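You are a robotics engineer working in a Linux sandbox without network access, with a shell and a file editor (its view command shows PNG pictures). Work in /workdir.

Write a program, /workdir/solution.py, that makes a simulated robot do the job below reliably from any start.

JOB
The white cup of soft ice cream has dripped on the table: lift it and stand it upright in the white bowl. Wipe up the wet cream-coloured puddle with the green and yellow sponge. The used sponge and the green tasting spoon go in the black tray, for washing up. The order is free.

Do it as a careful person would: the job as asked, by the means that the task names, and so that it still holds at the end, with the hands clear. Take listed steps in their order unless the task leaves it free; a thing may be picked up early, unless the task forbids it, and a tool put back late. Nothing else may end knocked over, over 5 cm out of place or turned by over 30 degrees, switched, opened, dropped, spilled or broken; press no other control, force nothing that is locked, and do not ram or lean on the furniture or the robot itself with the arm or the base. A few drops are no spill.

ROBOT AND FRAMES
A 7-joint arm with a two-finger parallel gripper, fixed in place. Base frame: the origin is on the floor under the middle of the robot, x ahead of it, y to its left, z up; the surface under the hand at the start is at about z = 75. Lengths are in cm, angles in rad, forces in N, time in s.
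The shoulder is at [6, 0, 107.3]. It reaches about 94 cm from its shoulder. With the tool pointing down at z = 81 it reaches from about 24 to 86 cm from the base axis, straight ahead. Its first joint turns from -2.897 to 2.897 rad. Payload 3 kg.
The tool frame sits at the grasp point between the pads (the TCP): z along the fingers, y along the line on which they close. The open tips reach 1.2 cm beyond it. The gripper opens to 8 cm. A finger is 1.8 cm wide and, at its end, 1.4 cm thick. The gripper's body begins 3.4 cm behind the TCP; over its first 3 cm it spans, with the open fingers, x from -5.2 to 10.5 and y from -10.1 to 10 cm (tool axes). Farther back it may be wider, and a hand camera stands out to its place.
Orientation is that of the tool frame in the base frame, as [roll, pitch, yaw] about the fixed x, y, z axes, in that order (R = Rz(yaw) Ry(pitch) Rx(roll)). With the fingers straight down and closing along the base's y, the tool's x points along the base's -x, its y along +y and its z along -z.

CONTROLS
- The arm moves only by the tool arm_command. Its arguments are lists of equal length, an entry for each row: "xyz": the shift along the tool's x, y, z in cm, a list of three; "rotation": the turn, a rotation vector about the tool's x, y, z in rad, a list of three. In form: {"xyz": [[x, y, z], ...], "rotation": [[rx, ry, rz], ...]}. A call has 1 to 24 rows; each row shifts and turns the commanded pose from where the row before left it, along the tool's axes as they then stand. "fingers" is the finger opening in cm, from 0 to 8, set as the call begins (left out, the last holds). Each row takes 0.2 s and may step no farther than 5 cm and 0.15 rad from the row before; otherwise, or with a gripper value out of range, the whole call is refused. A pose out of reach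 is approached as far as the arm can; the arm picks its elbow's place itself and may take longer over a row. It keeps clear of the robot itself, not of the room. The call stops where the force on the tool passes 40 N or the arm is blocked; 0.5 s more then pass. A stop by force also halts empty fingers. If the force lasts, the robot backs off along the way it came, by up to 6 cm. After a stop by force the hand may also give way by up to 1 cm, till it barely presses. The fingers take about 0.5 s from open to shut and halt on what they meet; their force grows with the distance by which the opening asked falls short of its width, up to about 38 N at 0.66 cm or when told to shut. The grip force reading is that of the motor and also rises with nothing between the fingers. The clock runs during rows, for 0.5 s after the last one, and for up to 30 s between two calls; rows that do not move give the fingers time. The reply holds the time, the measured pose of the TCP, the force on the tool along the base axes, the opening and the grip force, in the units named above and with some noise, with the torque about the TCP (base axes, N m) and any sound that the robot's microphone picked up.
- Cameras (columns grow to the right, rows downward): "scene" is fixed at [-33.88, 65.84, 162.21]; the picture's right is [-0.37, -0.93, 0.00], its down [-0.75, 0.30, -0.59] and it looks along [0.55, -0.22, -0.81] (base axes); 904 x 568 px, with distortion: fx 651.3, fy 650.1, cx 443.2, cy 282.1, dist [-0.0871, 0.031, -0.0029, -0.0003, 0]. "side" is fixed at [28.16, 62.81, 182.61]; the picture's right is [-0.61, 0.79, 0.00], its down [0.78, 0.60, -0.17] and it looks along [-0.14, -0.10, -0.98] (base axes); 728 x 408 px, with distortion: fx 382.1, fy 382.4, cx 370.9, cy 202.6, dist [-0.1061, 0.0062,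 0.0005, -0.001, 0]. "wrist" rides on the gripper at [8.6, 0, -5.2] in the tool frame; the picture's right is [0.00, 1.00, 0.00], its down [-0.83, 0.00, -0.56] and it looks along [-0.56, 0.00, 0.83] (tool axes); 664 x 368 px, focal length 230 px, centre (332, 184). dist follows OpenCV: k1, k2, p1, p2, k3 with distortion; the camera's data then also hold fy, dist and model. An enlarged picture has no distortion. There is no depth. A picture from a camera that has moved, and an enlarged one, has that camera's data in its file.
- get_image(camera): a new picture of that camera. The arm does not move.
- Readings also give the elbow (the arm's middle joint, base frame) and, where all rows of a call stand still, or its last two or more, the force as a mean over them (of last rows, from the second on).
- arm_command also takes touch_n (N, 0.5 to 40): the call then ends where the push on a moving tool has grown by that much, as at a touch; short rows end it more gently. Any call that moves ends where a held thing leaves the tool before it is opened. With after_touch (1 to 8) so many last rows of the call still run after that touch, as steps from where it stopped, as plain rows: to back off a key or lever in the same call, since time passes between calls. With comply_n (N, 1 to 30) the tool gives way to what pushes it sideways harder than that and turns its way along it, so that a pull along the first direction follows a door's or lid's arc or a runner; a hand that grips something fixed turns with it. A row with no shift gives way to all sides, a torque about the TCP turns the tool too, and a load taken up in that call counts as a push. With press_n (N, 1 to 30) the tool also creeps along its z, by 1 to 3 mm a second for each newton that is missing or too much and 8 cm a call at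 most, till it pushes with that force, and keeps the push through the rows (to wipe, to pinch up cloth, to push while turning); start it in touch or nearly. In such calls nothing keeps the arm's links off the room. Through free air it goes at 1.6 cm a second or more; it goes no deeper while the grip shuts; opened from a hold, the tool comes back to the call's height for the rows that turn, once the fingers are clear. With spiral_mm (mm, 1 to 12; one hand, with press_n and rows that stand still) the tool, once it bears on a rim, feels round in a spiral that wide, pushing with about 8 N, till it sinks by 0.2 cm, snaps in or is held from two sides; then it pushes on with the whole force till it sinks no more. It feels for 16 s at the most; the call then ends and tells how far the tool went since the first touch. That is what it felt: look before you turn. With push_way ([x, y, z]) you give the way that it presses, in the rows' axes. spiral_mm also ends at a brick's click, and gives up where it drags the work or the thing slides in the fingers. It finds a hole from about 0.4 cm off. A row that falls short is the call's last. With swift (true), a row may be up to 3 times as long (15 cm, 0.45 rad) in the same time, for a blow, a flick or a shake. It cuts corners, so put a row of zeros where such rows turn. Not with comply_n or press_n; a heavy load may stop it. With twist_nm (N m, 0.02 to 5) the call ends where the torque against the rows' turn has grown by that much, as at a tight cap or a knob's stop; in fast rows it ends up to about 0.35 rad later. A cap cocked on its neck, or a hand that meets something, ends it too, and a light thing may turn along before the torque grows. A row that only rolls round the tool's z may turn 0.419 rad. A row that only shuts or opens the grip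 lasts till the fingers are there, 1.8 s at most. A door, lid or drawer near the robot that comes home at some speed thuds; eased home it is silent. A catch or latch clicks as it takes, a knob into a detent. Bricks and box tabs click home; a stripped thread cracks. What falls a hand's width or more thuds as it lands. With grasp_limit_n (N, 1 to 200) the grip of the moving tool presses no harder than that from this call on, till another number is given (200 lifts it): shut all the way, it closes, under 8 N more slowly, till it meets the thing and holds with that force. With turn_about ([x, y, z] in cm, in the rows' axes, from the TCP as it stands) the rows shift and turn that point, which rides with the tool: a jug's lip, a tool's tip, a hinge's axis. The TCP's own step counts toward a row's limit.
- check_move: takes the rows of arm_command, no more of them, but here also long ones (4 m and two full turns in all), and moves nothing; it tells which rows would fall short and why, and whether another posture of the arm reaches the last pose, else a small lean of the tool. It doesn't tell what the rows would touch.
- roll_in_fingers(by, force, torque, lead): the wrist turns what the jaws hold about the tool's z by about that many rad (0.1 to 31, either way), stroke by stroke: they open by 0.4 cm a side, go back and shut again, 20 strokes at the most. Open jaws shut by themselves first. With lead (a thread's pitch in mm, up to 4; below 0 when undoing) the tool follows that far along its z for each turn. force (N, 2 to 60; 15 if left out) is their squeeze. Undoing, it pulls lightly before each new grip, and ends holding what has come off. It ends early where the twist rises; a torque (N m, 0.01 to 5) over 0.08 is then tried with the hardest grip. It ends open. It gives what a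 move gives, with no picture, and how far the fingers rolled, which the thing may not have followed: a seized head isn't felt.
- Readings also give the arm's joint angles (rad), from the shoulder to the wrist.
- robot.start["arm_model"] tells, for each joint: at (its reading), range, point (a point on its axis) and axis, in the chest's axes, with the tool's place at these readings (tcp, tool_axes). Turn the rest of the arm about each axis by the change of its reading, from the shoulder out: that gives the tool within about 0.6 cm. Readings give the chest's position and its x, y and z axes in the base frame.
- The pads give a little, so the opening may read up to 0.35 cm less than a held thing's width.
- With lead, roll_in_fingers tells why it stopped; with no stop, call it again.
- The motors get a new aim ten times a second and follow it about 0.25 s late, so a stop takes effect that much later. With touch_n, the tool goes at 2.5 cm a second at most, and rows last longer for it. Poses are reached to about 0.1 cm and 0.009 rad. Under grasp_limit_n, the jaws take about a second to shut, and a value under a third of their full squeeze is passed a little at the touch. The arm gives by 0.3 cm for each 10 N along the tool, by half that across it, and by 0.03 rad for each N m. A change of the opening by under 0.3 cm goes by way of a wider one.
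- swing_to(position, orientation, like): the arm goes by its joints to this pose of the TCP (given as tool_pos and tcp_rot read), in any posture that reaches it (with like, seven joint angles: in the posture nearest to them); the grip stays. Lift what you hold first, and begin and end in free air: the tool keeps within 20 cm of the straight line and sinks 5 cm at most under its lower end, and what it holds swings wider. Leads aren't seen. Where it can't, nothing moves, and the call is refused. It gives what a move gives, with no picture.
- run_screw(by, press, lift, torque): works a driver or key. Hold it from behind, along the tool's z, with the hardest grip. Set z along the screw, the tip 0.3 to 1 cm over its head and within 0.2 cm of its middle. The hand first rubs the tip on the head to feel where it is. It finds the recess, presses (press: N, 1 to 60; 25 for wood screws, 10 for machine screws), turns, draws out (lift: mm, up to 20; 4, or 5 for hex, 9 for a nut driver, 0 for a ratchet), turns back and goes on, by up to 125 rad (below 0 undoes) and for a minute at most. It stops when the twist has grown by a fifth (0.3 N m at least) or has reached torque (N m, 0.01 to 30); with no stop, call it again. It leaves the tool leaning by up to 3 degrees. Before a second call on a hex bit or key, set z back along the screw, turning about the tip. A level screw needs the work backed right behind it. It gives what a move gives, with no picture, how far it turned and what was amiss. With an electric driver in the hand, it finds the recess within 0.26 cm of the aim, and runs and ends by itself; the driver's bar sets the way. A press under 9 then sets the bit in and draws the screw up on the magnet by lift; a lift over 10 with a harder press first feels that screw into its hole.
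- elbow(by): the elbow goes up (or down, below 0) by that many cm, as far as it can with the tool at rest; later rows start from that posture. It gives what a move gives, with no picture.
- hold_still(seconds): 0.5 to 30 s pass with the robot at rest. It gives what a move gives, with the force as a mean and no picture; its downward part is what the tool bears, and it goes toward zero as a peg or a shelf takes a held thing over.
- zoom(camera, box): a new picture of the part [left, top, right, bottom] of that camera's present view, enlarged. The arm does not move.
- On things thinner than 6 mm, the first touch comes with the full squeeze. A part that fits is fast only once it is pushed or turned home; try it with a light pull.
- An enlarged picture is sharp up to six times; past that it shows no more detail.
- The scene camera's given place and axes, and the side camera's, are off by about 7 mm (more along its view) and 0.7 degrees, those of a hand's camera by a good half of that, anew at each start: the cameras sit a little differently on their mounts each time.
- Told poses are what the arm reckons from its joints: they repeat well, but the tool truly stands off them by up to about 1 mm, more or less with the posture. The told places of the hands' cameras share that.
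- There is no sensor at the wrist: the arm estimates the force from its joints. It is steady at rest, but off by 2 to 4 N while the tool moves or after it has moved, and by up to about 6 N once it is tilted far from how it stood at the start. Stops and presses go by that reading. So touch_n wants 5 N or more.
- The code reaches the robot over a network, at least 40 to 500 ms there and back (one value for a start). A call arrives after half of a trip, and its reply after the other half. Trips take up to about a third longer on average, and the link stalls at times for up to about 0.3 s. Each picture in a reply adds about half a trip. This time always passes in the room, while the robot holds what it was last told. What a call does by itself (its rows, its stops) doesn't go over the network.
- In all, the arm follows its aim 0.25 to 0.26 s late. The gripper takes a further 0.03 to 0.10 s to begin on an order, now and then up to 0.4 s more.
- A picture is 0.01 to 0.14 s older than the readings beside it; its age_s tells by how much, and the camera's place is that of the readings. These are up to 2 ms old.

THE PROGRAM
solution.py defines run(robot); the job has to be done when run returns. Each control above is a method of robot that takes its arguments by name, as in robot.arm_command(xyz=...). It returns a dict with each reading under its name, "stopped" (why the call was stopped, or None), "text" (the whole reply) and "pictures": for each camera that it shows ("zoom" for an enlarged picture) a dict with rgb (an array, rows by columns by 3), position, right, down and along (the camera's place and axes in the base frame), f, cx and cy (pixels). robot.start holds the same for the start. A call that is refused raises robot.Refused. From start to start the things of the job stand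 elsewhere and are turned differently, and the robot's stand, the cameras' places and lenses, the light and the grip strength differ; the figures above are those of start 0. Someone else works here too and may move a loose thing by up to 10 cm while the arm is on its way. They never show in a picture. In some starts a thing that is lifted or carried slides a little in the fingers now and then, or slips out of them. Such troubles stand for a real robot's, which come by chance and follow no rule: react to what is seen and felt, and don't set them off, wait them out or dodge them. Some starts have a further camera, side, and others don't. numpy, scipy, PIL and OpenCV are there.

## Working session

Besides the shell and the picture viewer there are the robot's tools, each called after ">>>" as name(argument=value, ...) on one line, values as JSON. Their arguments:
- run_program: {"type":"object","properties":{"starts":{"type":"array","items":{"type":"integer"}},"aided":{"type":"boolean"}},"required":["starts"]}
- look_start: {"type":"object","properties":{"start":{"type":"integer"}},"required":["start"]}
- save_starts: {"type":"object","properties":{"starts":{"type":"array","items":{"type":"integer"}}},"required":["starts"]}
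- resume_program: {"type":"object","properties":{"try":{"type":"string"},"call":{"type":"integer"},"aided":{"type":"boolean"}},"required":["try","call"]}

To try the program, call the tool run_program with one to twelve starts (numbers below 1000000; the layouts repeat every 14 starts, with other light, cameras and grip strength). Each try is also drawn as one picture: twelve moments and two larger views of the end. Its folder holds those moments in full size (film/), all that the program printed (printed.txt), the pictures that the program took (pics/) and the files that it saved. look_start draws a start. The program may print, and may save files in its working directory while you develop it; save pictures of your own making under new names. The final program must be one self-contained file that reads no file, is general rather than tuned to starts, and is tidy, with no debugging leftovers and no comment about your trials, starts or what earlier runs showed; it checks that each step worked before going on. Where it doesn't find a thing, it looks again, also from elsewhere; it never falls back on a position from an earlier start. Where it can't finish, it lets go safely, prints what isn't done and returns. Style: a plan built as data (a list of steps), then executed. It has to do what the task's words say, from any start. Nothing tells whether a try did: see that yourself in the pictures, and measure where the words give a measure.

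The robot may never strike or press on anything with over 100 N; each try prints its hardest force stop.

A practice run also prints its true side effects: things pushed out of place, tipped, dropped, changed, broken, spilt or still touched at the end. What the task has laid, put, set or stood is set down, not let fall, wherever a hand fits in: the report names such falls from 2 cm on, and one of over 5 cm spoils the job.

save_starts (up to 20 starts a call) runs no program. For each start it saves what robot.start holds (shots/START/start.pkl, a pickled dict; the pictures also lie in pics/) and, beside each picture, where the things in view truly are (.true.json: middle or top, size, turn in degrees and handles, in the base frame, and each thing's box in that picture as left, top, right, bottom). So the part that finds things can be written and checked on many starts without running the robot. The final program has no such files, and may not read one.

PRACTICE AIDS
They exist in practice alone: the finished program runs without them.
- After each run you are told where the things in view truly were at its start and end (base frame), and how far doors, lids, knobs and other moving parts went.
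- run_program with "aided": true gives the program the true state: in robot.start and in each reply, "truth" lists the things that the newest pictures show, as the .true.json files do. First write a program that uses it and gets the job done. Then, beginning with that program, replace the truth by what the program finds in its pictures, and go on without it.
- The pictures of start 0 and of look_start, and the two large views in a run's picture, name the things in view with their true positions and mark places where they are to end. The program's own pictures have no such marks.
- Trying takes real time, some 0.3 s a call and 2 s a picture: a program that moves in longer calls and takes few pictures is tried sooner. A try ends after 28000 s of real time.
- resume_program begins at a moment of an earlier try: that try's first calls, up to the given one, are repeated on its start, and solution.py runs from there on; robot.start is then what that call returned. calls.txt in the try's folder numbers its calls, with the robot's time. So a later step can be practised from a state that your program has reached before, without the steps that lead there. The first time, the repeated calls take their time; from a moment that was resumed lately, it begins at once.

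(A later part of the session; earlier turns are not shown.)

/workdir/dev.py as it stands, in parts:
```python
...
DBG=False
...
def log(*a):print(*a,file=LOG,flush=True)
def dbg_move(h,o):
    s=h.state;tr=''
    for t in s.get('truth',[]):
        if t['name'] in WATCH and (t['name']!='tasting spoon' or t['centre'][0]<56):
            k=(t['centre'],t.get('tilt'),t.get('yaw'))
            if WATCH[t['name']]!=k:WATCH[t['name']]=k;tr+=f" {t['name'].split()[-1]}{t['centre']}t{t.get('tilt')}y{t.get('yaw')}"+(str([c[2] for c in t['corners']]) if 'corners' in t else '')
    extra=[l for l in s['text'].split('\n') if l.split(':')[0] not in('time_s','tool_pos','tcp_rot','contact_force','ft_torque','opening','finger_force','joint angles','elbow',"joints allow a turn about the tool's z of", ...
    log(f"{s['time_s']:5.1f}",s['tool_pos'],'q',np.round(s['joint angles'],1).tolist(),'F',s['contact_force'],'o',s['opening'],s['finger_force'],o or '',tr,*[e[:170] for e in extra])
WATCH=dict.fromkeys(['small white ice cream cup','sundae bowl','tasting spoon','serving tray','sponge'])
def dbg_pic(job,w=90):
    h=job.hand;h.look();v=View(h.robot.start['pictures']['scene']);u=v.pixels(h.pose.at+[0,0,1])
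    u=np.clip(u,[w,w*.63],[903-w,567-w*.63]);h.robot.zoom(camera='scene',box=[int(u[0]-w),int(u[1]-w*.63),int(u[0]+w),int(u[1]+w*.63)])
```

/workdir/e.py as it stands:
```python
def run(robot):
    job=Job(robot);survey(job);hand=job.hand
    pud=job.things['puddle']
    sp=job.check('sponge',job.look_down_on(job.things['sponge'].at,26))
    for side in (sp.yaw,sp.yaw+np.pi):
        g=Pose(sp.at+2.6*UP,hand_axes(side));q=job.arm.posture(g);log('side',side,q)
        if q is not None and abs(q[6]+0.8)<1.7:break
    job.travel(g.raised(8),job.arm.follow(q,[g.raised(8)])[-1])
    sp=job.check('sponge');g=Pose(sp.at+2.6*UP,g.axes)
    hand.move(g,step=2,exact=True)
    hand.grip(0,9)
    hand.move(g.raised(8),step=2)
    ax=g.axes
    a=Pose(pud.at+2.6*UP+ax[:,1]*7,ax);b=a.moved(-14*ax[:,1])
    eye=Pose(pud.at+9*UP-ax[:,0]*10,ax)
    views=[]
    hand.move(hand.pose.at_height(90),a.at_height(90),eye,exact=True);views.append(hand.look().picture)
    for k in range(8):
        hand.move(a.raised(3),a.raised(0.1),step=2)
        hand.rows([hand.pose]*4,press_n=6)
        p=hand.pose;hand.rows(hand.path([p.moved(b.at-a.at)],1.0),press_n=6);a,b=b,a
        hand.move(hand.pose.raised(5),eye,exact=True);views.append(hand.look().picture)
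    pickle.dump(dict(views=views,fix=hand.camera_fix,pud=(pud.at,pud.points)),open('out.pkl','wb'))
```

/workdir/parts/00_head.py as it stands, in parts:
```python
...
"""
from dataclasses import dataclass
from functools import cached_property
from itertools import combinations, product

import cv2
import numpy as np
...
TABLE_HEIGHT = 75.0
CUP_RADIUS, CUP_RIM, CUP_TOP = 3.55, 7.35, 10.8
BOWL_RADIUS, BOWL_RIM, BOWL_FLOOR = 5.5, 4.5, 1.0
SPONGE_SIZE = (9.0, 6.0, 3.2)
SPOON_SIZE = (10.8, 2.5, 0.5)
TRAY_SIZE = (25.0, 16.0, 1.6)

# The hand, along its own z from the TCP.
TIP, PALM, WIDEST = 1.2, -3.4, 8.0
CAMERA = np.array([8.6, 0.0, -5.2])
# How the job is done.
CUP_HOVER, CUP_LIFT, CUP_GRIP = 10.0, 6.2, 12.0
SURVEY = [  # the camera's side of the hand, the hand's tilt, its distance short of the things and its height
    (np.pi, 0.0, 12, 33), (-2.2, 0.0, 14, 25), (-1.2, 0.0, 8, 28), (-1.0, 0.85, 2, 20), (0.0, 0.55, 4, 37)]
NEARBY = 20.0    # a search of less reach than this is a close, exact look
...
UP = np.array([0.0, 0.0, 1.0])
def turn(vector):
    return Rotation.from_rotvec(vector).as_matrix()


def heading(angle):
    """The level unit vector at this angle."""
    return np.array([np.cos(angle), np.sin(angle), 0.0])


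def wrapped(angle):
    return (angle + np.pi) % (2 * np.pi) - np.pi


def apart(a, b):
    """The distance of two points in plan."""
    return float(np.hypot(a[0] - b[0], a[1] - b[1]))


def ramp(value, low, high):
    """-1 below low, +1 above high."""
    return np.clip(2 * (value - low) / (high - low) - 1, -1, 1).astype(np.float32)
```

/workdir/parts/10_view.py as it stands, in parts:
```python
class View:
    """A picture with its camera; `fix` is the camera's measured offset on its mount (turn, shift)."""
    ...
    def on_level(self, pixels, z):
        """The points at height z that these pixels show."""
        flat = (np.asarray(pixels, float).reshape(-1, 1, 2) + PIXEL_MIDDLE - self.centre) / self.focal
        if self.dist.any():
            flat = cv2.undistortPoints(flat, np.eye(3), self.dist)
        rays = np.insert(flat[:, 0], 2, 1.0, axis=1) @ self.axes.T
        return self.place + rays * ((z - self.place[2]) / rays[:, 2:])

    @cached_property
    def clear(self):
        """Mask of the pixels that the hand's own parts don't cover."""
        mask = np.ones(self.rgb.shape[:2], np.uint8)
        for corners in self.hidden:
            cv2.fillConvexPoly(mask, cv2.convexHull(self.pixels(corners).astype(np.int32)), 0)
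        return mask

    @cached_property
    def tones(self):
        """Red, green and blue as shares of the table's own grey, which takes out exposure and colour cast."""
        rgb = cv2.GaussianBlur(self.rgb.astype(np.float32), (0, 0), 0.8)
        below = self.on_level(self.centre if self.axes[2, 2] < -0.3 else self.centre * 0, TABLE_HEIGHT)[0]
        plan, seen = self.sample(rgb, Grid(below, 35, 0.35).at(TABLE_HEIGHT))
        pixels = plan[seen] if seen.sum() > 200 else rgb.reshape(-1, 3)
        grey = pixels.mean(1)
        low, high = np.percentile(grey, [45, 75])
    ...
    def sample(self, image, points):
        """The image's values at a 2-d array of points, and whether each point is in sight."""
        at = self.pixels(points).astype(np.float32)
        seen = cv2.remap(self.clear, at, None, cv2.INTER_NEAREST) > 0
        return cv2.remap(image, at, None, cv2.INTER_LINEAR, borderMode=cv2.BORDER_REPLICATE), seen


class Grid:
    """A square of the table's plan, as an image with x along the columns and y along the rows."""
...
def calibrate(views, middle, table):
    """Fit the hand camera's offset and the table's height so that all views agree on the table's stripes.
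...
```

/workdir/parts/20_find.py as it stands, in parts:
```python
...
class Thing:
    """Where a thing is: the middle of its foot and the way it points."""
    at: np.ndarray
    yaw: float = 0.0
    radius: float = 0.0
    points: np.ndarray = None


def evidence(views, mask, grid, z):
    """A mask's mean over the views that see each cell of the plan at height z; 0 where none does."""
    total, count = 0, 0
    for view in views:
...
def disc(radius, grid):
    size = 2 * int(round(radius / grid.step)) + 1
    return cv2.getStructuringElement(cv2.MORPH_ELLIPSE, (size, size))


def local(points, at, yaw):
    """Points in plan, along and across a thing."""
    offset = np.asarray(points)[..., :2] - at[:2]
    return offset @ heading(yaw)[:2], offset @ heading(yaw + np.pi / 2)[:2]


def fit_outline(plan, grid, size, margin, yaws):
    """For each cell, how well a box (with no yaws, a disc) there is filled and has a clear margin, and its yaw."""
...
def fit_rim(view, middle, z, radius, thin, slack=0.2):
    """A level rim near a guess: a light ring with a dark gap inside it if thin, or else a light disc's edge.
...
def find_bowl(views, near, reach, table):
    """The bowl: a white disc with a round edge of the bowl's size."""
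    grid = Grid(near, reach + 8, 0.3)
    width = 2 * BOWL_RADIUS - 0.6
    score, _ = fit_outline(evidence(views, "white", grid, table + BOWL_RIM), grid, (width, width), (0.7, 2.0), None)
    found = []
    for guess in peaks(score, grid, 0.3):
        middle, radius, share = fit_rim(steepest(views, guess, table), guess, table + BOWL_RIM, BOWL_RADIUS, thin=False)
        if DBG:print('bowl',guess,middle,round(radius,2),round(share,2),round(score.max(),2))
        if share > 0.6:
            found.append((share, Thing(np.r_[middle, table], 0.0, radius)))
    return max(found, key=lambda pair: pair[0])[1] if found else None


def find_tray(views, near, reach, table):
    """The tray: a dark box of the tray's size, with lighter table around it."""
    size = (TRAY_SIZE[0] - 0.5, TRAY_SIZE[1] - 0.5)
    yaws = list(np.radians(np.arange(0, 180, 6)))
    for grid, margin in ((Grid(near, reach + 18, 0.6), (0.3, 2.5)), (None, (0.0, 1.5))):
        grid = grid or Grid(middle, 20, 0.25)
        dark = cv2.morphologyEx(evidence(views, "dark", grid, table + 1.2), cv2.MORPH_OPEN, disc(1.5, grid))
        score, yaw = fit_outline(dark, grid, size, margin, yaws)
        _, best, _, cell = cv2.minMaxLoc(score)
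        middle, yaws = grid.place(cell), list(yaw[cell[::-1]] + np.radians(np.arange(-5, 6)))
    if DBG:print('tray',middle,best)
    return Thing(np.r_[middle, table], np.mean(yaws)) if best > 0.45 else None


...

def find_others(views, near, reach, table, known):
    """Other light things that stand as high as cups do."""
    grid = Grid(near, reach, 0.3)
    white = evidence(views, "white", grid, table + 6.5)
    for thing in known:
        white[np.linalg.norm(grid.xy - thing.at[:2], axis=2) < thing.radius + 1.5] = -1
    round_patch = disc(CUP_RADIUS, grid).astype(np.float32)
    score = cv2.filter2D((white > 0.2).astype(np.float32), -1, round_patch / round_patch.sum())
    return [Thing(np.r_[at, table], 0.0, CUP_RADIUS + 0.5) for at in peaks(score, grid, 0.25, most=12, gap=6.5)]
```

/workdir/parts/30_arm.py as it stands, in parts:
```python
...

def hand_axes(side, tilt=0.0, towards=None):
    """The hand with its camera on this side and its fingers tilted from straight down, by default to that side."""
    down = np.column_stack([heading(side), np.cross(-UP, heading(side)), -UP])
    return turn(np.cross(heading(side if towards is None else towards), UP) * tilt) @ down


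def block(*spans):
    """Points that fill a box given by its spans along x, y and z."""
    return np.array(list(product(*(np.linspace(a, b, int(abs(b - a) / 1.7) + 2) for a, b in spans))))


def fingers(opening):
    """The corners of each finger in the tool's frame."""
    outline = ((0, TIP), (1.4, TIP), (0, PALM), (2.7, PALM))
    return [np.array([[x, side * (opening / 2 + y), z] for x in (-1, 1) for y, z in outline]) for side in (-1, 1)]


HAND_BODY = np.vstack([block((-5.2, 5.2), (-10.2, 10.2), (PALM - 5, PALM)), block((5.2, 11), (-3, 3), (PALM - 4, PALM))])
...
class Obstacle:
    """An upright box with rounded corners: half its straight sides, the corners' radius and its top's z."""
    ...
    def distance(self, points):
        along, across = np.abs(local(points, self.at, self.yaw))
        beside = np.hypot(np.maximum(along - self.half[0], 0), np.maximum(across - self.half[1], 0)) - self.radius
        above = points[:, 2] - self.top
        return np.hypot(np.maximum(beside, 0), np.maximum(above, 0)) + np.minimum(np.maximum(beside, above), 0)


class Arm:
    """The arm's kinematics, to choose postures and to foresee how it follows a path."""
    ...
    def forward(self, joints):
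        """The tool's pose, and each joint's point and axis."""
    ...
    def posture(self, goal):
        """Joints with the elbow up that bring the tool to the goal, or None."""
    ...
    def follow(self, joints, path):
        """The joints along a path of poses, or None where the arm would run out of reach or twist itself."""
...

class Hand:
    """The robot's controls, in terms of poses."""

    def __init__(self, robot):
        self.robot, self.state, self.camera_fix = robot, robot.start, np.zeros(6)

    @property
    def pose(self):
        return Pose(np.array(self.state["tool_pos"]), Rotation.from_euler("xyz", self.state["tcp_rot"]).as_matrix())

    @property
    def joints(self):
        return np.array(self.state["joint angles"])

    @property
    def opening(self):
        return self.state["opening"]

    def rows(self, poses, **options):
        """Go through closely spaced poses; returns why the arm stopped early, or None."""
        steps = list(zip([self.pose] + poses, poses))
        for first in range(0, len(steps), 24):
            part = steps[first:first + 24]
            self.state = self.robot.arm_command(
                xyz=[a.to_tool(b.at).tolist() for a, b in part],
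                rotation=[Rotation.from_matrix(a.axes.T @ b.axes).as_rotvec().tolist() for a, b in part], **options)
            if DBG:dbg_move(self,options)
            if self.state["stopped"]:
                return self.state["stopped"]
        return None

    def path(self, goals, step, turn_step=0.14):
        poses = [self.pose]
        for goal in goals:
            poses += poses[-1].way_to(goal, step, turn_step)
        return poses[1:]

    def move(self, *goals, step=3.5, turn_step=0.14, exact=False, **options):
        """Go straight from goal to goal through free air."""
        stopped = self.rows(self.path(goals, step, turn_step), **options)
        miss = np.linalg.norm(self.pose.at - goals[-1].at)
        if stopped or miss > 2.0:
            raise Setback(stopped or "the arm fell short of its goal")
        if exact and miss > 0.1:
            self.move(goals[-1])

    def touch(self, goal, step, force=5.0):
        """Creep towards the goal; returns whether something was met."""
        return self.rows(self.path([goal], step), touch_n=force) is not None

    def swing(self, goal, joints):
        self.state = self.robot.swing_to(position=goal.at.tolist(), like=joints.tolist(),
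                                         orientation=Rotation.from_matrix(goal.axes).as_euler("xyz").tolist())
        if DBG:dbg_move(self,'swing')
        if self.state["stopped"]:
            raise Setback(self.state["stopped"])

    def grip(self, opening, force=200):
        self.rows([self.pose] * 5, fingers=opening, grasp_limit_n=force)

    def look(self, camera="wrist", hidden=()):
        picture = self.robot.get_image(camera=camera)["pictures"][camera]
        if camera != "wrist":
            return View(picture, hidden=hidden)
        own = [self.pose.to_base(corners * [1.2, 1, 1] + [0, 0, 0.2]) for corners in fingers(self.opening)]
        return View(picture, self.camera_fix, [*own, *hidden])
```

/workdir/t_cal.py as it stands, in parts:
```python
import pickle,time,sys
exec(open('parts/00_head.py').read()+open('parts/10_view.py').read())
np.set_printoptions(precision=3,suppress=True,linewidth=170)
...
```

```bash
cd /workdir && cp -r parts parts_v1 && python3 - <<'EOF'
def sub(p,*pairs):
    s=open(p).read()
    for a,b in pairs:
        assert s.count(a)==1,(p,a,s.count(a))
        s=s.replace(a,b)
    open(p,'w').write(s)

sub('parts/00_head.py',
("BOWL_FLOOR = 5.5, 4.5, 1.0","BOWL_FLOOR = 5.5, 4.5, 0.7"),
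("TRAY_SIZE = (25.0, 16.0, 1.6)\n","TRAY_SIZE, TRAY_WALL, TRAY_FLOOR = (25.0, 16.0, 1.6), 1.3, 0.4\n"),
("CUP_HOVER, CUP_LIFT, CUP_GRIP = 10.0, 6.2, 12.0\n","HOVER, WIPING_FORCE, ATTEMPTS, ROUNDS = 10.0, 6.0, 4, 4\n"),
("from dataclasses import dataclass\n","from dataclasses import dataclass, replace\n"),
("from itertools import combinations, product\n","from itertools import combinations, product\nfrom typing import Callable\n"),
('''    return np.clip(2 * (value - low) / (high - low) - 1, -1, 1).astype(np.float32)
''','''    return np.clip(2 * (value - low) / (high - low) - 1, -1, 1).astype(np.float32)


def block(*spans):
    """Points that fill a box given by its spans along x, y and z."""
    return np.array(list(product(*(np.linspace(a, b, int(abs(b - a) / 1.7) + 2) for a, b in spans))))


def slab(size):
    """Points that fill a box of this size standing on the origin."""
    return block((-size[0] / 2, size[0] / 2), (-size[1] / 2, size[1] / 2), (0, size[2]))


def rings(*outline):
    """Points on a round body given by its radius at several heights."""
    return np.array([radius * heading(angle) + z * UP for radius, z in outline for angle in np.arange(0, 6.28, 0.3)])


class Setback(Exception):
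    """A step didn't go as meant."""


@dataclass
class Pose:
    at: np.ndarray
    axes: np.ndarray

    @staticmethod
    def upright(at, yaw):
        return Pose(at, turn(UP * yaw))

    def __matmul__(self, inner):
        return Pose(self.outward(inner.at), self.axes @ inner.axes)

    @property
    def inverse(self):
        return Pose(-self.at @ self.axes, self.axes.T)

    def outward(self, points):
        """Points of this pose's own frame, in the frame around it."""
        return self.at + points @ self.axes.T

    def inward(self, points):
        return (points - self.at) @ self.axes

    def moved(self, shift):
        return Pose(self.at + shift, self.axes)

    def raised(self, height):
        return self.moved(height * UP)

    def at_least(self, z):
        return self.raised(max(z - self.at[2], 0))

    def way_to(self, goal, step, turn_step):
        """Evenly spaced poses on the straight way to the goal."""
        twist = Rotation.from_matrix(goal.axes @ self.axes.T).as_rotvec()
        count = max(1, int(np.ceil(max(np.linalg.norm(goal.at - self.at) / step, np.linalg.norm(twist) / turn_step))))
        return [Pose(self.at + (goal.at - self.at) * k / count, turn(twist * k / count) @ self.axes)
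                for k in range(1, count + 1)]
'''))

sub('parts/10_view.py',
('''    @cached_property
    def dark(self):
        return np.minimum(ramp(-self.tones[1], -0.8, -0.6), -self.green)
''','''    @cached_property
    def white_or_cream(self):
        return np.maximum(self.white, self.cream)

    @cached_property
    def dark(self):
        """Undecided where it is green or yellow, as such things may lie on the dark tray."""
        return ramp(-self.tones[1], -0.8, -0.6) * (1 - np.maximum(self.green, self.green_or_yellow)) / 2
'''))

sub('parts/20_find.py',
('''    points: np.ndarray = None
''','''    points: np.ndarray = None

    @property
    def pose(self):
        return Pose.upright(self.at, self.yaw)
'''),
('''"""The bowl: a white disc with a round edge of the bowl's size."""''','''"""The bowl, empty or not: a light disc with a round edge of the bowl's size."""'''),
('''    score, _ = fit_outline(evidence(views, "white", grid, table + BOWL_RIM), grid, (width, width), (0.7, 2.0), None)
''','''    light = evidence(views, "white_or_cream", grid, table + BOWL_RIM)
    score, _ = fit_outline(light, grid, (width, width), (0.7, 2.0), None)
'''),
('''    for grid, margin in ((Grid(near, reach + 18, 0.6), (0.3, 2.5)), (None, (0.0, 1.5))):
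        grid = grid or Grid(middle, 20, 0.25)
        dark = cv2.morphologyEx(evidence(views, "dark", grid, table + 1.2), cv2.MORPH_OPEN, disc(1.5, grid))
        score, yaw = fit_outline(dark, grid, size, margin, yaws)
        _, best, _, cell = cv2.minMaxLoc(score)
        middle, yaws = grid.place(cell), list(yaw[cell[::-1]] + np.radians(np.arange(-5, 6)))
    if DBG:print('tray',middle,best)
    return Thing(np.r_[middle, table], np.mean(yaws)) if best > 0.45 else None
''','''    middle = near
    for span, step, margin in ((reach + 18, 0.6, (0.3, 2.5)), (20, 0.2, (0.0, 1.5))):
        grid = Grid(middle, span, step)
        dark = cv2.morphologyEx(evidence(views, "dark", grid, table + 1.2), cv2.MORPH_OPEN, disc(1.5, grid))
        score, yaw = fit_outline(dark, grid, size, margin, yaws)
        _, best, _, cell = cv2.minMaxLoc(score - 0.05 * np.linalg.norm(grid.xy - near[:2], axis=2) / reach)
        middle, yaws = grid.place(cell), list(yaw[cell[::-1]] + np.radians(np.arange(-5, 6)))
    tray = Thing(np.r_[middle, table], np.mean(yaws))
    along, across = np.abs(local(grid.xy, tray.at, tray.yaw))
    inside = dark[(along < size[0] / 2) & (across < size[1] / 2)]
    in_sight = np.mean(np.abs(inside) > 0.2)
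    if DBG:print('tray',middle,round(best,2),round(in_sight,2),round(inside.mean(),2))
    return tray if in_sight > 0.35 and inside.mean() > 0.75 * in_sight and best > 0.45 * in_sight else None
'''),
('''def find_others(''','''def find_film(view, puddle):
    """The points of the puddle's place that still have its tint."""
    grid = Grid(puddle.at, puddle.radius + 3, 0.15)
    warmth, seen = view.sample(view.warmth, grid.at(puddle.at[2]))
    inside = np.linalg.norm(grid.xy - puddle.at[:2], axis=2) < puddle.radius + 0.3
    if seen[inside].mean() < 0.9:
        raise Setback("the puddle's place is out of sight")
    tinted = (cv2.medianBlur(warmth, 5) - np.median(warmth[seen & ~inside]) > 0.022) & inside & seen
    if DBG:print('film',round(seen[inside].mean(),2),(np.percentile(cv2.medianBlur(warmth, 5)[inside&seen],[50,90,99])-np.median(warmth[seen & ~inside]))*100)
    return grid.xy[cv2.morphologyEx(tinted.astype(np.uint8), cv2.MORPH_OPEN, disc(0.5, grid)) > 0]


def find_others('''))

p='parts/30_arm.py';s=open(p).read()
s=s[s.index('def hand_axes('):]
s=s[:s.index('def block(')]+s[s.index('def fingers('):]
s=s.replace('to_base','outward').replace('to_tool','inward')
s=s[:s.index('class Hand:')]+'''class Hand:
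    """The robot's controls, in terms of poses."""

    def __init__(self, robot):
        self.robot, self.state, self.camera_fix = robot, robot.start, np.zeros(6)

    @property
    def pose(self):
        return Pose(np.array(self.state["tool_pos"]), Rotation.from_euler("xyz", self.state["tcp_rot"]).as_matrix())

    @property
    def joints(self):
        return np.array(self.state["joint angles"])

    @property
    def opening(self):
        return self.state["opening"]

    def command(self, control, **arguments):
        """Returns why the arm stopped early, or None."""
        try:
            self.state = control(**arguments)
        except self.robot.Refused as refusal:
            raise Setback(str(refusal)) from refusal
        if DBG:dbg_move(self,{k:v for k,v in arguments.items() if k not in('xyz','rotation','position','orientation','like','push_way')} if 'xyz' in arguments else 'swing')
        return self.state["stopped"]

    def rows(self, poses, **options):
        """Go through closely spaced poses; returns why the arm stopped early, or None."""
        steps = [a.inverse @ b for a, b in zip([self.pose] + poses, poses)]
        for first in range(0, len(steps), 24):
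            part = steps[first:first + 24]
            stopped = self.command(self.robot.arm_command, xyz=[step.at.tolist() for step in part], **options,
                                   rotation=[Rotation.from_matrix(step.axes).as_rotvec().tolist() for step in part])
            if stopped:
                return stopped
        return None

    def path(self, goals, step, turn_step=0.14):
        poses = [self.pose]
        for goal in goals:
            poses += poses[-1].way_to(goal, step, turn_step)
        return poses[1:]

    def move(self, *goals, step=3.5, turn_step=0.14, exact=False, **options):
        """Go straight from goal to goal."""
        stopped = self.rows(self.path(goals, step, turn_step), **options)
        miss = np.linalg.norm(self.pose.at - goals[-1].at)
        if stopped or miss > 2.0:
            raise Setback(stopped or "the arm fell short of its goal")
        if exact and miss > 0.15:
            self.move(goals[-1])

    def feel_down(self, z, step):
        """Creep down to this height at most; returns whether something ended it sooner."""
        return self.rows(self.path([self.pose.raised(z - self.pose.at[2])], step), touch_n=5) is not None

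    def swing(self, goal, joints):
        stopped = self.command(self.robot.swing_to, position=goal.at.tolist(), like=joints.tolist(),
                               orientation=Rotation.from_matrix(goal.axes).as_euler("xyz").tolist())
        if stopped:
            raise Setback(stopped)

    def rest(self, **options):
        self.rows([self.pose] * 4, **options)

    def grip(self, opening, force=200):
        self.rest(fingers=opening, grasp_limit_n=force)

    def look(self, camera="wrist", hidden=()):
        picture = self.robot.get_image(camera=camera)["pictures"][camera]
        if camera != "wrist":
            return View(picture, hidden=hidden)
        own = [self.pose.outward(corners * [1.2, 1, 1] + [0, 0, 0.2]) for corners in fingers(self.opening)]
        return View(picture, self.camera_fix, [*own, *hidden])


'''
open(p,'w').write(s)
EOF
cat > parts/40_job.py <<'EOF'
FINDERS = {"cup": find_cup, "bowl": find_bowl, "spoon": find_spoon, "sponge": find_sponge,
           "tray": find_tray, "puddle": find_puddle}
OUTLINES = {  # as obstacles: half the straight sides, the corners' radius and the height
    "cup": ((0, 0), CUP_RADIUS + 0.2, CUP_TOP), "bowl": ((0, 0), BOWL_RADIUS, BOWL_RIM + 0.1),
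    "spoon": ((4.2, 0), 1.2, 0.8), "sponge": ((4.0, 2.5), 0.5, 3.5), "tray": ((11, 6.5), 1.5, TRAY_SIZE[2])}
BODIES = {"cup": rings((2.5, 0), (3.0, 3.5), (CUP_RADIUS + 0.1, CUP_RIM), (3.4, 9.5), (2.2, CUP_TOP)),
          "spoon": slab(SPOON_SIZE), "sponge": slab(np.add(SPONGE_SIZE, 0.4))}


@dataclass
class Hold:
    """A thing in the hand: its pose in the tool's frame, where it stood and the fingers' opening on it."""
    name: str
    pose: Pose
    origin: Pose
    width: float = WIDEST

    def hand_for(self, place):
        """The hand's pose that puts the thing in this place."""
        return place @ self.pose.inverse

    @property
    def body(self):
        return self.pose.outward(BODIES[self.name])


class Job:
    """What is known of the table, and the ways to look and to move that all steps share."""

    def __init__(self, robot):
        self.hand, self.arm = Hand(robot), Arm(robot.start)
        self.table, self.things, self.others = TABLE_HEIGHT, {}, []
        self.middle = self.hold = self.view = self.wet = None
        self.calibrated = False

    def obstacles(self, *without):
        """All that stands on the table, but for the things named."""
        standing = [(thing, OUTLINES[name]) for name, thing in self.things.items() if name in OUTLINES and name not in without]
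        standing += [(thing, ((0, 0), thing.radius, CUP_RIM + 0.3)) for thing in self.others]
        return [Obstacle(t.at, t.yaw, half, radius, t.at[2] + top) for t, (half, radius, top) in standing]

    def clearance(self, track, *without, hold=None, opening=WIDEST):
        if hold:
            return self.arm.clearance(track, self.obstacles(hold.name, *without), self.table, hold.width, [hold.body])
        return self.arm.clearance(track, self.obstacles(*without), self.table, opening)

    def tray_margin(self, points):
        """How far these points lie inside the tray's walls."""
        along, across = np.abs(local(points, self.things["tray"].at, self.things["tray"].yaw))
        return min(TRAY_SIZE[0] / 2 - along.max(), TRAY_SIZE[1] / 2 - across.max()) - TRAY_WALL

    def level(self, name, at):
        """The height of what a thing in this place stands on."""
        if name == "cup" and "bowl" in self.things and apart(at, self.things["bowl"].at) < 3:
            return self.table + BOWL_FLOOR
        if name in BODIES and "tray" in self.things and self.tray_margin([at]) > 0:
            return self.table + TRAY_FLOOR
        return self.table

    def rise(self, height):
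        """Bring the tool straight up to at least this height over the table."""
        if self.hand.pose.at[2] < self.table + height - 0.5:
            self.hand.move(self.hand.pose.at_least(self.table + height))

    def travel(self, goal, joints):
        """Take the empty hand to a pose in free air, over whatever stands in between."""
        if len(self.hand.pose.way_to(goal, 3, 0.2)) == 1:
            return self.hand.move(goal)
        for height in (0, 18, 24, 32):
            ends = [pose.at_least(self.table + height) for pose in (self.hand.pose, goal)]
            up, down = self.arm.follow(self.hand.joints, ends[:1]), self.arm.follow(joints, ends[1:])
            if not (up and down):
                continue
            track = np.linspace(up[-1], down[-1], 12)
            lowest = min(self.arm.forward(q)[0].at[2] for q in track)
            if lowest > self.table + 7 and self.clearance(track) > 3:
                self.rise(height)
                self.hand.swing(ends[1], down[-1])
                if ends[1].at[2] > goal.at[2]:
                    self.hand.move(goal)
                return
        raise Setback("no clear way for the arm")

    def way(self, hold, joints, goal, *without):
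        """The start and end of the lowest clear crossing by which a held thing gets over a pose and down to it."""
        for height in (4.5, 6.2, 9.0, 13.0):
            ends = [pose.raised(max(self.table + height - (pose @ hold.pose).at[2], 0))
                    for pose in (self.arm.forward(joints)[0], goal)]
            up = self.arm.follow(joints, ends[:1])
            across = up and self.arm.follow(up[-1], ends[1:])
            down = across and self.arm.follow(across[-1], [goal])
            if not down or self.clearance(down, *without, hold=hold) < 0.3:
                return None
            if self.clearance(across, hold=hold) > 1.2:
                return ends
        return None

    def carry(self, goals, *without):
        """Bring the held thing over the first of these hand poses that it can get down to; returns that pose."""
        for goal in goals:
            ends = self.way(self.hold, self.hand.joints, goal, *without)
            if ends:
                self.hand.move(*ends, step=2.5, turn_step=0.1, exact=True)
                return goal
        raise Setback(f"no clear way for the {self.hold.name}")

    def holding(self):
        return self.hold is not None and abs(self.hand.opening - self.hold.width) < 0.2 + 0.15 * self.hold.width

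    def look(self):
        """A picture from the hand, less what its load covers."""
        self.view = self.hand.look(hidden=[self.hand.pose.outward(self.hold.body)] if self.hold else [])
        return self.view

    def look_down_on(self, at, height=29):
        """A picture from straight above a place, with the camera this high over the table."""
        bearing = self.arm.bearing(at)
        if self.hold:    # the place shows ahead of the load
            sides = np.arctan2(*self.hand.pose.axes[1::-1, 0]) + np.array([0, 0.8, -0.8, 1.6, -1.6, 2.4, -2.4])
            eye = np.r_[at[:2], self.table + 24]
            self.carry(Pose(eye + 4 * heading(side) - hand_axes(side) @ CAMERA, hand_axes(side)) for side in sides)
            return self.look()
        for back, (offset, tilt) in product((0, 6, 12), ((-0.8, 0.6), (-1.4, 0.6), (0.0, 0.6), (-1.4, 0.0))):
            axes = hand_axes(bearing + offset, tilt)
            goal = Pose(np.r_[at[:2], self.table + height] - back * heading(bearing) - axes @ CAMERA, axes)
            joints = self.arm.posture(goal)
            if joints is not None and self.clearance([joints]) > 2.5:
                self.travel(goal, joints)
                return self.look()
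        raise Setback("no place to look from")

    def spot(self, name, views, near, reach):
        """Where these views show a thing, or None."""
        if name == "puddle" and "cup" in self.things:
            cup = self.things["cup"].pose.outward(BODIES["cup"])
            views = [View(view.picture, view.fix, [*view.hidden, cup]) for view in views]
        thing = FINDERS[name](views, near, reach, self.level(name, near) if reach < NEARBY else self.table)
        if DBG:print('FOUND',name,len(views),thing and (thing.at,round(np.degrees(thing.yaw)),round(float(thing.radius),2)),dbg_err(self,name,thing))
        if thing:
            thing.at[2] = self.level(name, thing.at)
        return thing

    def notice_moves(self):
        """Note the new place of any thing that the last picture shows to have been moved."""
        for name, known in self.things.items():
            if name in OUTLINES and not (self.hold and self.hold.name == name) and apart(known.at, self.view.place) < 32:
                seen = self.spot(name, [self.view], known.at, 12)
                if seen and apart(seen.at, known.at) > 2.5:
                    self.things[name] = seen

    def overviews(self):
        """Pictures of the whole table: from the fixed cameras, then from the hand, from one place after another."""
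        for camera in sorted(set(self.hand.robot.start["pictures"]) - {"wrist"}):
            yield self.hand.look(camera)
        bearing = self.arm.bearing(self.middle)
        for shift in [0] + [18 * heading(bearing + k * np.pi / 2) for k in range(4)]:
            yield self.look_down_on(self.middle + shift, 42)

    def guesses(self, name):
        """Places where a thing may be, its last one first."""
        if name in self.things:
            yield self.things[name].at
        for view in self.overviews():
            rough = self.spot(name, [view], self.middle, 45)
            if rough:
                yield rough.at

    def locate(self, name):
        """Find a thing with the empty hand, and see it from straight above."""
        for at in self.guesses(name):
            for _ in range(3):
                thing = self.spot(name, [self.look_down_on(at)], at, 16)
                if not thing:
                    break
                self.things[name] = thing
                if apart(thing.at, at) < 3:
                    return thing
                at = thing.at
        raise Setback(f"the {name} is nowhere to be seen")


def survey(job):
    """Look the table over from several sides, calibrate the hand camera on it and find the things."""
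    hand, scene = job.hand, job.hand.look("scene")
    aim = scene.on_level(scene.centre, job.table)[0]
    rough = [thing.at for name in OUTLINES if (thing := job.spot(name, [scene], aim, 55))]
    job.middle = np.mean(rough, 0) if len(rough) > 2 else aim
    bearing = job.arm.bearing(job.middle)
    out = np.clip(apart(job.middle, job.arm.shoulder), 50, 65)
    views = []
    for side, tilt, back, height in SURVEY:
        at = np.r_[(job.arm.shoulder + (out - back) * heading(bearing))[:2], job.table + height]
        goal = Pose(at, hand_axes(bearing + side, tilt))
        if not views:
            hand.move(Pose(at, hand.pose.axes), fingers=WIDEST)
        joints = job.arm.posture(goal)
        if joints is not None:
            job.travel(goal, joints)
        views.append(hand.look())
    hand.camera_fix, job.table, agreeing = calibrate(views, job.middle, TABLE_HEIGHT)
    if DBG:print('CAL',hand.camera_fix,job.table,agreeing)
    job.calibrated = agreeing > 80
    views = [View(view.picture, hand.camera_fix, view.hidden) for view in views]
    for name in FINDERS:
        thing = job.spot(name, views, job.middle, 45)
        if thing:
            job.things[name] = thing
    round_things = [job.things.get(name) or job.locate(name) for name in ("cup", "bowl")]
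    job.others = find_others(views, job.middle, 45, job.table, round_things)
    for name in FINDERS:
        if name not in job.things:
            job.locate(name)


EOF
cat > parts/50_steps.py <<'EOF'
def cup_grasps(job, cup):
    """Tilted grasps just under the cup's rim, the deepest first. The palm stays clear of the swirl."""
    bearing, grasps = job.arm.bearing(cup.at), []
    for offset, tilt in product(np.radians(np.arange(0, -171, -10)), np.radians([50, 44])):
        axes = hand_axes(bearing + offset, tilt)
        from_swirl = abs(wrapped(bearing + offset + np.pi - cup.yaw))
        room = np.interp(np.degrees(from_swirl), [0, 20, 60, 90], [4.2, 4.15, 3.4, 2.9]) + 0.35
        grasp = Pose(cup.at + (CUP_RIM - 0.2) * UP - axes @ [0.6, 0, room + PALM], axes)
        hold = Hold("cup", grasp.inverse @ Pose.upright(cup.at, bearing + offset), Pose.upright(cup.at, bearing + offset))
        grasps.append((room + 0.1 * abs(offset + 0.9) - 0.3 * tilt, grasp, hold))
    return [(grasp, hold) for _, grasp, hold in sorted(grasps, key=lambda entry: entry[0])]


def sides_along(job, thing):
    """The two ways to line the hand up with a long thing; first the one that leaves the wrist more room to turn."""
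    easiest = job.arm.bearing(thing.at) + np.pi - job.arm.limits[6].mean()
    return sorted((thing.yaw, thing.yaw + np.pi), key=lambda side: abs(wrapped(side - easiest)))


def spoon_grasps(job, spoon):
    """Grasps from above across the spoon's handle, with the fingertips on the table."""
    for along, side in product((0.3, -1.0, -2.5), sides_along(job, spoon)):
        grasp = Pose(spoon.at + along * heading(spoon.yaw) + TIP * UP, hand_axes(side))
        yield grasp, Hold("spoon", grasp.inverse @ spoon.pose, spoon.pose)


def sponge_grasps(job, sponge):
    """Grasps from above across the sponge's width, leaning outward only as far as the reach demands."""
    bearing = job.arm.bearing(sponge.at)
    for lean, side in product(np.radians([0, 5, 10, 15, 20]), sides_along(job, sponge)):
        grasp = Pose(sponge.at + 2.6 * UP, hand_axes(side, lean, bearing))
        squared = Pose(grasp.at, hand_axes(side, lean * np.cos(bearing - side)))    # the pads square it up
        yield grasp, Hold("sponge", squared.inverse @ sponge.pose, sponge.pose)


def bowl_places(job):
    """The middle of the bowl's floor, with the hand coming from one side or another."""
    bowl = job.things["bowl"]
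    for offset in np.radians([-40, -30, -55, -20, -70, -10, -90, 0]):
        yield Pose.upright(bowl.at + BOWL_FLOOR * UP, job.arm.bearing(bowl.at) + offset)


def tray_places(job, name, wanted):
    """Free places across the tray; first those nearest to the wanted distance from its middle towards its far end."""
    tray = job.things["tray"]
    outward = tray.yaw + np.pi * (np.cos(tray.yaw - job.arm.bearing(tray.at)) < 0)
    held = job.hand.pose @ job.hold.pose if job.hold else job.things[name].pose
    yaws = sorted((tray.yaw + np.pi / 2, tray.yaw - np.pi / 2), key=lambda yaw: -heading(yaw) @ held.axes[:, 0])
    for along, yaw in product(sorted(np.arange(-8, 8.1, 0.5), key=lambda along: abs(along - wanted)), yaws):
        place = Pose.upright(tray.at + along * heading(outward) + TRAY_FLOOR * UP, yaw)
        body = place.outward(BODIES[name])
        if job.tray_margin(body) > 1.0 and min(o.distance(body).min() for o in job.obstacles(name, "tray")) > 1.0:
            yield place


@dataclass
class Handling:
    """How a thing is taken and where it goes."""
    grasps: Callable
    opening: float
    squeeze: float
    widths: tuple
    target: str
    places: Callable


HANDLING = {
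    "cup": Handling(cup_grasps, WIDEST, 12, (6.0, 7.3), "bowl", bowl_places),
    "spoon": Handling(spoon_grasps, 3.0, 20, (0.3, 1.9), "tray", lambda job: tray_places(job, "spoon", 7.5)),
    "sponge": Handling(sponge_grasps, WIDEST, 15, (1.0, 5.7), "tray", lambda job: tray_places(job, "sponge", -1.0))}


def plan_grasp(job, name):
    """The best grasp from which the arm can also take the thing where it goes: pose, hold and the posture above it."""
    handling = HANDLING[name]
    for grasp, hold in handling.grasps(job, job.things[name]):
        joints = job.arm.posture(grasp)
        above = joints is not None and job.arm.follow(joints, [grasp.raised(HOVER)])
        resting_on = [handling.target] if name != "cup" and hold.origin.at[2] > job.table else []
        if not above or job.clearance([joints], name, *resting_on, opening=handling.opening) < 0.3:
            continue
        if any(job.way(hold, joints, hold.hand_for(place), handling.target) for place in islice(handling.places(job), 8)):
            return grasp, hold, above[-1]
    raise Setback(f"no grasp of the {name} will do")


def take(job, name):
    """Close in on a thing, looking at it on the way, then grip it and lift it."""
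    hand, handling = job.hand, HANDLING[name]
    job.locate(name)
    job.notice_moves()
    grasp, hold, joints = plan_grasp(job, name)
    job.travel(grasp.raised(HOVER), joints)
    for height in (4.0, 0.5 if name == "spoon" else 0.0, None):
        known = job.things[name]
        seen = job.spot(name, [job.look()], known.at, 14)
        if seen:
            job.things[name] = seen
        elif height is None:
            break
        twist = 0.0 if name == "cup" or not seen else wrapped(2 * (seen.yaw - known.yaw)) / 2
        if not seen or apart(seen.at, known.at) > 1.2 or abs(twist) > 0.2:
            raise Setback(f"the {name} isn't where it was")
        if height is not None:
            change = Pose.upright(seen.at, twist) @ Pose.upright(-known.at, 0.0)
            grasp, hold.origin = change @ grasp, change @ hold.origin
            hand.move(grasp.raised(height), step=2, exact=True, fingers=handling.opening)
    if name == "spoon":
        if hand.feel_down(grasp.at[2] - 0.4, 0.05):
            hand.move(hand.pose.raised(0.12))
    hand.grip(0, handling.squeeze)
    if not handling.widths[0] < hand.opening < handling.widths[1]:
        raise Setback(f"the fingers missed the {name}")
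    job.hold = replace(hold, width=hand.opening)
    hand.move(hand.pose.raised(2.0), step=1.0)
    if not job.holding():
        raise Setback(f"the {name} slipped out")
    job.hold.width = hand.opening
    if DBG:dbg_pic(job)


def measure_cup_in_hand(job):
    """See by its rim whether the cup has slid in the fingers."""
    view, hand = job.view, job.hand.pose
    rim = (hand @ job.hold.pose).at + CUP_RIM * UP
    middle, radius, share = fit_rim(View(view.picture, view.fix), rim, rim[2], CUP_RADIUS, thin=True, slack=0.45)
    seen = view.place + (np.r_[middle, rim[2]] - view.place) * CUP_RADIUS / radius
    if DBG:print('INHAND',seen-rim,round(share,2))
    if share > 0.6:
        job.hold.pose = job.hold.pose.moved((seen - rim) @ hand.axes)


def bring_near(job, handling):
    """Carry the held thing to where its target shows beside it, and see that the target hasn't been moved."""
    for _ in range(4):
        known = job.things[handling.target]
        goals = [job.hold.hand_for(place) for place in handling.places(job)]
        if handling.target == "bowl":
            job.carry(goal.moved(5.5 * UP + 10 * np.cross(UP, goal.axes[:, 1])) for goal in goals)
        else:
            job.carry(goal.raised(7.5) for goal in goals)
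        seen = job.spot(handling.target, [job.look()], known.at, 14)
        if not seen:
            job.hand.move(job.hand.pose.raised(8), step=2)
            seen = job.spot(handling.target, [job.look()], known.at, 18)
        if not seen:
            raise Setback(f"the {handling.target} isn't where it was")
        if apart(seen.at, known.at) < 1.0:
            return
        job.things[handling.target] = seen
    raise Setback(f"the {handling.target} doesn't stay put")


def release(job):
    """Open the fingers and draw them back and up."""
    hand, opening = job.hand, HANDLING[job.hold.name].opening if job.hold else WIDEST
    job.hold = None
    hand.grip(opening)
    back = hand.pose.moved(-2 * hand.pose.axes[:, 2])
    hand.move(back, back.raised(HOVER - 2).at_least(job.table + CUP_TOP + 3), step=2)


def set_down(job, goal):
    """Lower the held thing to this pose of the hand until it bears, and let go of it."""
    hand, name = job.hand, job.hold.name
    hand.move(goal.raised(4.5), step=1.5)
    met = hand.feel_down(goal.at[2] + 0.8, 0.3) or hand.feel_down(goal.at[2] - 0.8, 0.07)
    if not job.holding():
        raise Setback(f"the {name} slipped out")
    if not met or hand.pose.at[2] > goal.at[2] + 1.8:
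        raise Setback(f"the {name} didn't come to bear where it should")
    place = hand.pose @ job.hold.pose
    job.things[name] = Thing(np.r_[place.at[:2], job.level(name, place.at)], np.arctan2(*place.axes[1::-1, 0]))
    if DBG:dbg_pic(job)
    release(job)


def put_away(job, name):
    """Take a thing, unless it is in the hand already, and set it down where it goes."""
    handling = HANDLING[name]
    if not job.hold:
        job.locate(handling.target)
        take(job, name)
    bring_near(job, handling)
    if name == "cup":
        measure_cup_in_hand(job)
    set_down(job, job.carry((job.hold.hand_for(place) for place in handling.places(job)), handling.target))


def wiping_lanes(job):
    """The corners of rectangles round which the sponge covers the wet patch broadside, without meeting anything.

    First come those that overrun the patch most, keep the most room and turn the hand least.
    """
    hold, middle = job.hold, np.r_[job.wet.mean(0), job.table]
    now = np.arctan2(*(job.hand.pose @ hold.pose).axes[1::-1, 0])
    shape, obstacles = np.vstack([HAND_BODY, hold.body]), job.obstacles("sponge")
    ends, sides = (1.5, 0.7), (3.5, 1.0, -1.0)
    options = product(np.radians(np.arange(-165, 181, 15)), (2.0, 0.8), ends, ends, sides, sides)
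    for twist, room, back, front, right, left in sorted(options, key=lambda o: -np.dot(np.r_[abs(o[0]), o[1:]], [-0.3, 0.8, 1, 1, 0.3, 0.3])):
        along, across = local(job.wet, middle, now + twist)
        lanes = min(along.min() + SPONGE_SIZE[0] / 2 - back, 0), max(along.max() - SPONGE_SIZE[0] / 2 + front, 0)
        span = across.min() - right, across.max() + left
        frame = Pose.upright(middle, now + twist)
        spots = [[hold.hand_for(frame @ Pose.upright(np.array([x, y, 0]), 0.0)) for y in np.linspace(*span, 7)] for x in lanes]
        swept = np.vstack([pose.outward(shape) for lane in spots for pose in lane])
        if all(o.distance(swept).min() > room for o in obstacles):
            corners = [lane[end] for lane in spots for end in (0, -1)]
            if job.arm.follow(job.hand.joints, [corners[0].raised(5), *corners]) and job.way(hold, job.hand.joints, corners[0]):
                yield corners


def wipe(job, name):
    """Rub the sponge to and fro over what is wet, lane by lane."""
    hand = job.hand
    if not job.hold:
        take(job, name)
    if job.wet is None:
        job.wet = job.things["puddle"].points
    job.look_down_on(job.things["puddle"].at)
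    job.notice_moves()
    corners = next(wiping_lanes(job), None)
    if not corners:
        raise Setback("no room to wipe")
    job.carry(corners[:1])
    hand.move(corners[0].raised(0.8), step=1.5)
    pressing = dict(press_n=WIPING_FORCE, push_way=(-UP @ hand.pose.axes).tolist())
    hand.rest(**pressing)
    for lane in (corners[:2], corners[2:]) * 2:
        hand.move(*(corner.raised(hand.pose.at[2] - corner.at[2]) for corner in (*lane, lane[0])), step=1.0, **pressing)
        if not job.holding() or hand.pose.at[2] < job.table + TIP + 0.25:
            raise Setback("the sponge has slid in the fingers")
    hand.move(hand.pose.raised(3), step=1.5)


def cup_in_bowl(job):
    cup = job.locate("cup")
    bowl = job.spot("bowl", [job.view], cup.at, 8)
    if bowl:
        job.things["bowl"] = bowl
    return bool(bowl) and apart(cup.at, bowl.at) < 1.0


def in_tray(job, name):
    job.locate("tray")
    thing = job.spot(name, [job.view], job.things["tray"].at, 16) or job.locate(name)
    job.things[name] = thing
    return job.tray_margin(thing.pose.outward(BODIES[name])) > -0.5


def table_dry(job):
    film = find_film(job.look_down_on(job.things["puddle"].at), job.things["puddle"])
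    if len(film):
        job.wet = film
    return not len(film)


@dataclass(frozen=True)
class Step:
    """A piece of the job: the thing it needs in the hand, how it is done and how to see that it holds."""
    words: str
    thing: str
    do: Callable
    holds: Callable


PLAN = [
    Step("look the table over", None, lambda job, _: survey(job), lambda job: job.calibrated),
    Step("stand the cup in the bowl", "cup", put_away, cup_in_bowl),
    Step("put the spoon in the tray", "spoon", put_away, lambda job: in_tray(job, "spoon")),
    Step("wipe up the puddle", "sponge", wipe, table_dry),
    Step("put the sponge in the tray", "sponge", put_away, lambda job: not job.hold and in_tray(job, "sponge"))]


def let_go(job):
    """Empty the hand safely: what it still holds goes back where it stood, or else straight down."""
    hand = job.hand
    hand.rest()
    if job.holding():
        try:
            return set_down(job, job.carry([job.hold.hand_for(job.hold.origin)], HANDLING[job.hold.name].target))
        except Setback:
            if job.holding():
                hand.feel_down(job.table + TIP, 0.15)
    if job.hold:
        job.things[job.hold.name].at[:2] = (hand.pose @ job.hold.pose).at[:2]
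    if hand.pose.at[2] < job.table + CUP_TOP + 3 or hand.opening < WIDEST - 0.5:
        release(job)


def attempt(job, step, only_check=False):
    """Do a step, or only see whether it still holds. After a setback the hand is left empty and clear."""
    try:
        if job.hold and job.hold.name != step.thing:
            let_go(job)
        if not only_check:
            step.do(job, step.thing)
        return step.holds(job)
    except Setback as setback:
        print(f"Setback in '{step.words}': {setback}")
        if DBG:log('SETBACK',setback)
        if DBG:dbg_pic(job)
        with suppress(Setback):
            let_go(job)
        return False


def run(robot):
    job, done = Job(robot), set()
    for _ in range(ROUNDS):
        settled = True
        for step in PLAN:
            if DBG:log('=====',step.words,step in done)
            if step in done and attempt(job, step, only_check=True):
                continue
            settled = False
            done.discard(step)
            if any(attempt(job, step) for _ in range(ATTEMPTS)):
                done.add(step)
        if settled:
            break
    with suppress(Setback):
        if job.hold:
            let_go(job)
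        job.rise(25)
    undone = [step.words for step in PLAN if step not in done]
    print("Not done: " + "; ".join(undone) if undone else "The job is done.")
EOF
sed -i 's/^from dataclasses import dataclass, replace/from contextlib import suppress\nfrom dataclasses import dataclass, replace/; s/from itertools import combinations, product/from itertools import combinations, islice, product/' parts/00_head.py
cat >> dev.py <<'EOF'
NAMES={'cup':'small white ice cream cup','bowl':'sundae bowl','spoon':'tasting spoon','sponge':'sponge','tray':'serving tray'}
def dbg_err(job,name,thing):
    t=WATCH.get(NAMES.get(name))
    return f'err {thing.at[0]-t[0][0]:+.2f} {thing.at[1]-t[0][1]:+.2f}' if t and thing else ''
EOF
./build.sh && wc -l solution.py
```

```text
1286 solution.py
```

>>> run_program(starts=[0], aided=true)

```text
start 0: the program ran to its end; ended at 769 s after 513 calls; force stops 0; side effects: none; picture: runs/008_start0/film.png
truly, at the start (base frame, cm): small white ice cream cup middle [28.4, 47.3, 80.4], turned -133.0 degrees; sundae bowl middle [31.1, 80.0, 77.3], turned -39.0 degrees; tasting spoon middle [46.0, 52.3, 75.2], turned 113.0 degrees; serving tray middle [9.7, 33.8, 75.8], turned -177.0 degrees; sponge middle [4.5, 75.6, 76.6]; upper right head knob middle [64.3, -3.9, 103.8], turned to 0.0 degrees (shut 0.0, open 180.0); reset key middle [54.2, -7.7, 114.8], slid to -0.0 (shut 0.0, open 0.2); lower right head knob middle [64.3, -3.9, 94.7], turned to 0.0 degrees (shut 0.0, open 180.0); vanilla lever middle [69.5, 1.5, 111.0], turned to -0.0 degrees (shut 0.0, open 40.0); firm key middle [56.5, -7.7, 114.8], slid to -0.0 (shut 0.0, open 0.2); soft key middle [58.8, -7.7, 114.8], slid to -0.0 (shut 0.0, open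 0.2)
truly, at the end (base frame, cm): small white ice cream cup middle [26.4, 38.4, 80.4], turned -135.0 degrees; sundae bowl middle [31.1, 80.0, 77.3], turned -39.0 degrees; tasting spoon middle [9.7, 41.9, 75.6], turned -176.0 degrees; serving tray middle [9.7, 33.8, 75.8], turned -177.0 degrees; sponge middle [10.6, 33.5, 77.0]; grey data lead middle [-19.5, 47.1, 75.2]
truly, parts that move: upper right head knob turns from 0 (shut) to 180 (open) degrees: 0 at the start, 0 to 0 on the way, 0 at the end; reset key slides from 0 (shut) to 2 (open) mm: -0 at the start, -0 to -0 on the way, -0 at the end; lower right head knob turns from 0 (shut) to 180 (open) degrees: 0 at the start, 0 to 0 on the way, 0 at the end; vanilla lever turns from 0 (shut) to 40 (open) degrees: -0 at the start, -0 to -0 on the way, -0 at the end; firm key slides from 0 (shut) to 2 (open) mm: -0 at the start, -0 to -0 on the way, -0 at the end; soft key slides from 0 (shut) to 2 (open) mm: -0 at the start, -0 to -0 on the way, -0 at the end
Setback in 'stand the cup in the bowl': no clear way for the cup
Setback in 'stand the cup in the bowl': no clear way for the cup
Setback in 'stand the cup in the bowl': the cup isn't where it was
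Setback in 'stand the cup in the bowl': no clear way for the cup
Setback in 'wipe up the puddle': no room to wipe
Setback in 'stand the cup in the bowl': no clear way for the cup
Setback in 'stand the cup in the bowl': no clear way for the cup
Setback in 'stand the cup in the bowl': no clear way for the cup
Setback in 'stand the cup in the bowl': no clear way for the cup
Setback in 'stand the cup in the bowl': no clear way for the cup
Setback in 'stand the cup in the bowl': no clear way for the cup
Setback in 'stand the cup in the bowl': no clear way for the cup
Setback in 'stand the cup in the bowl': no clear way for the cup
Setback in 'stand the cup in the bowl': no clear way for the cup
Setback in 'stand the cup in the bowl': no clear way for the cup
Setback in 'stand the cup in the bowl': no clear way for the cup
Setback in 'stand the cup in the bowl': no clear way for the cup
Not done: stand the cup in the bowl
```

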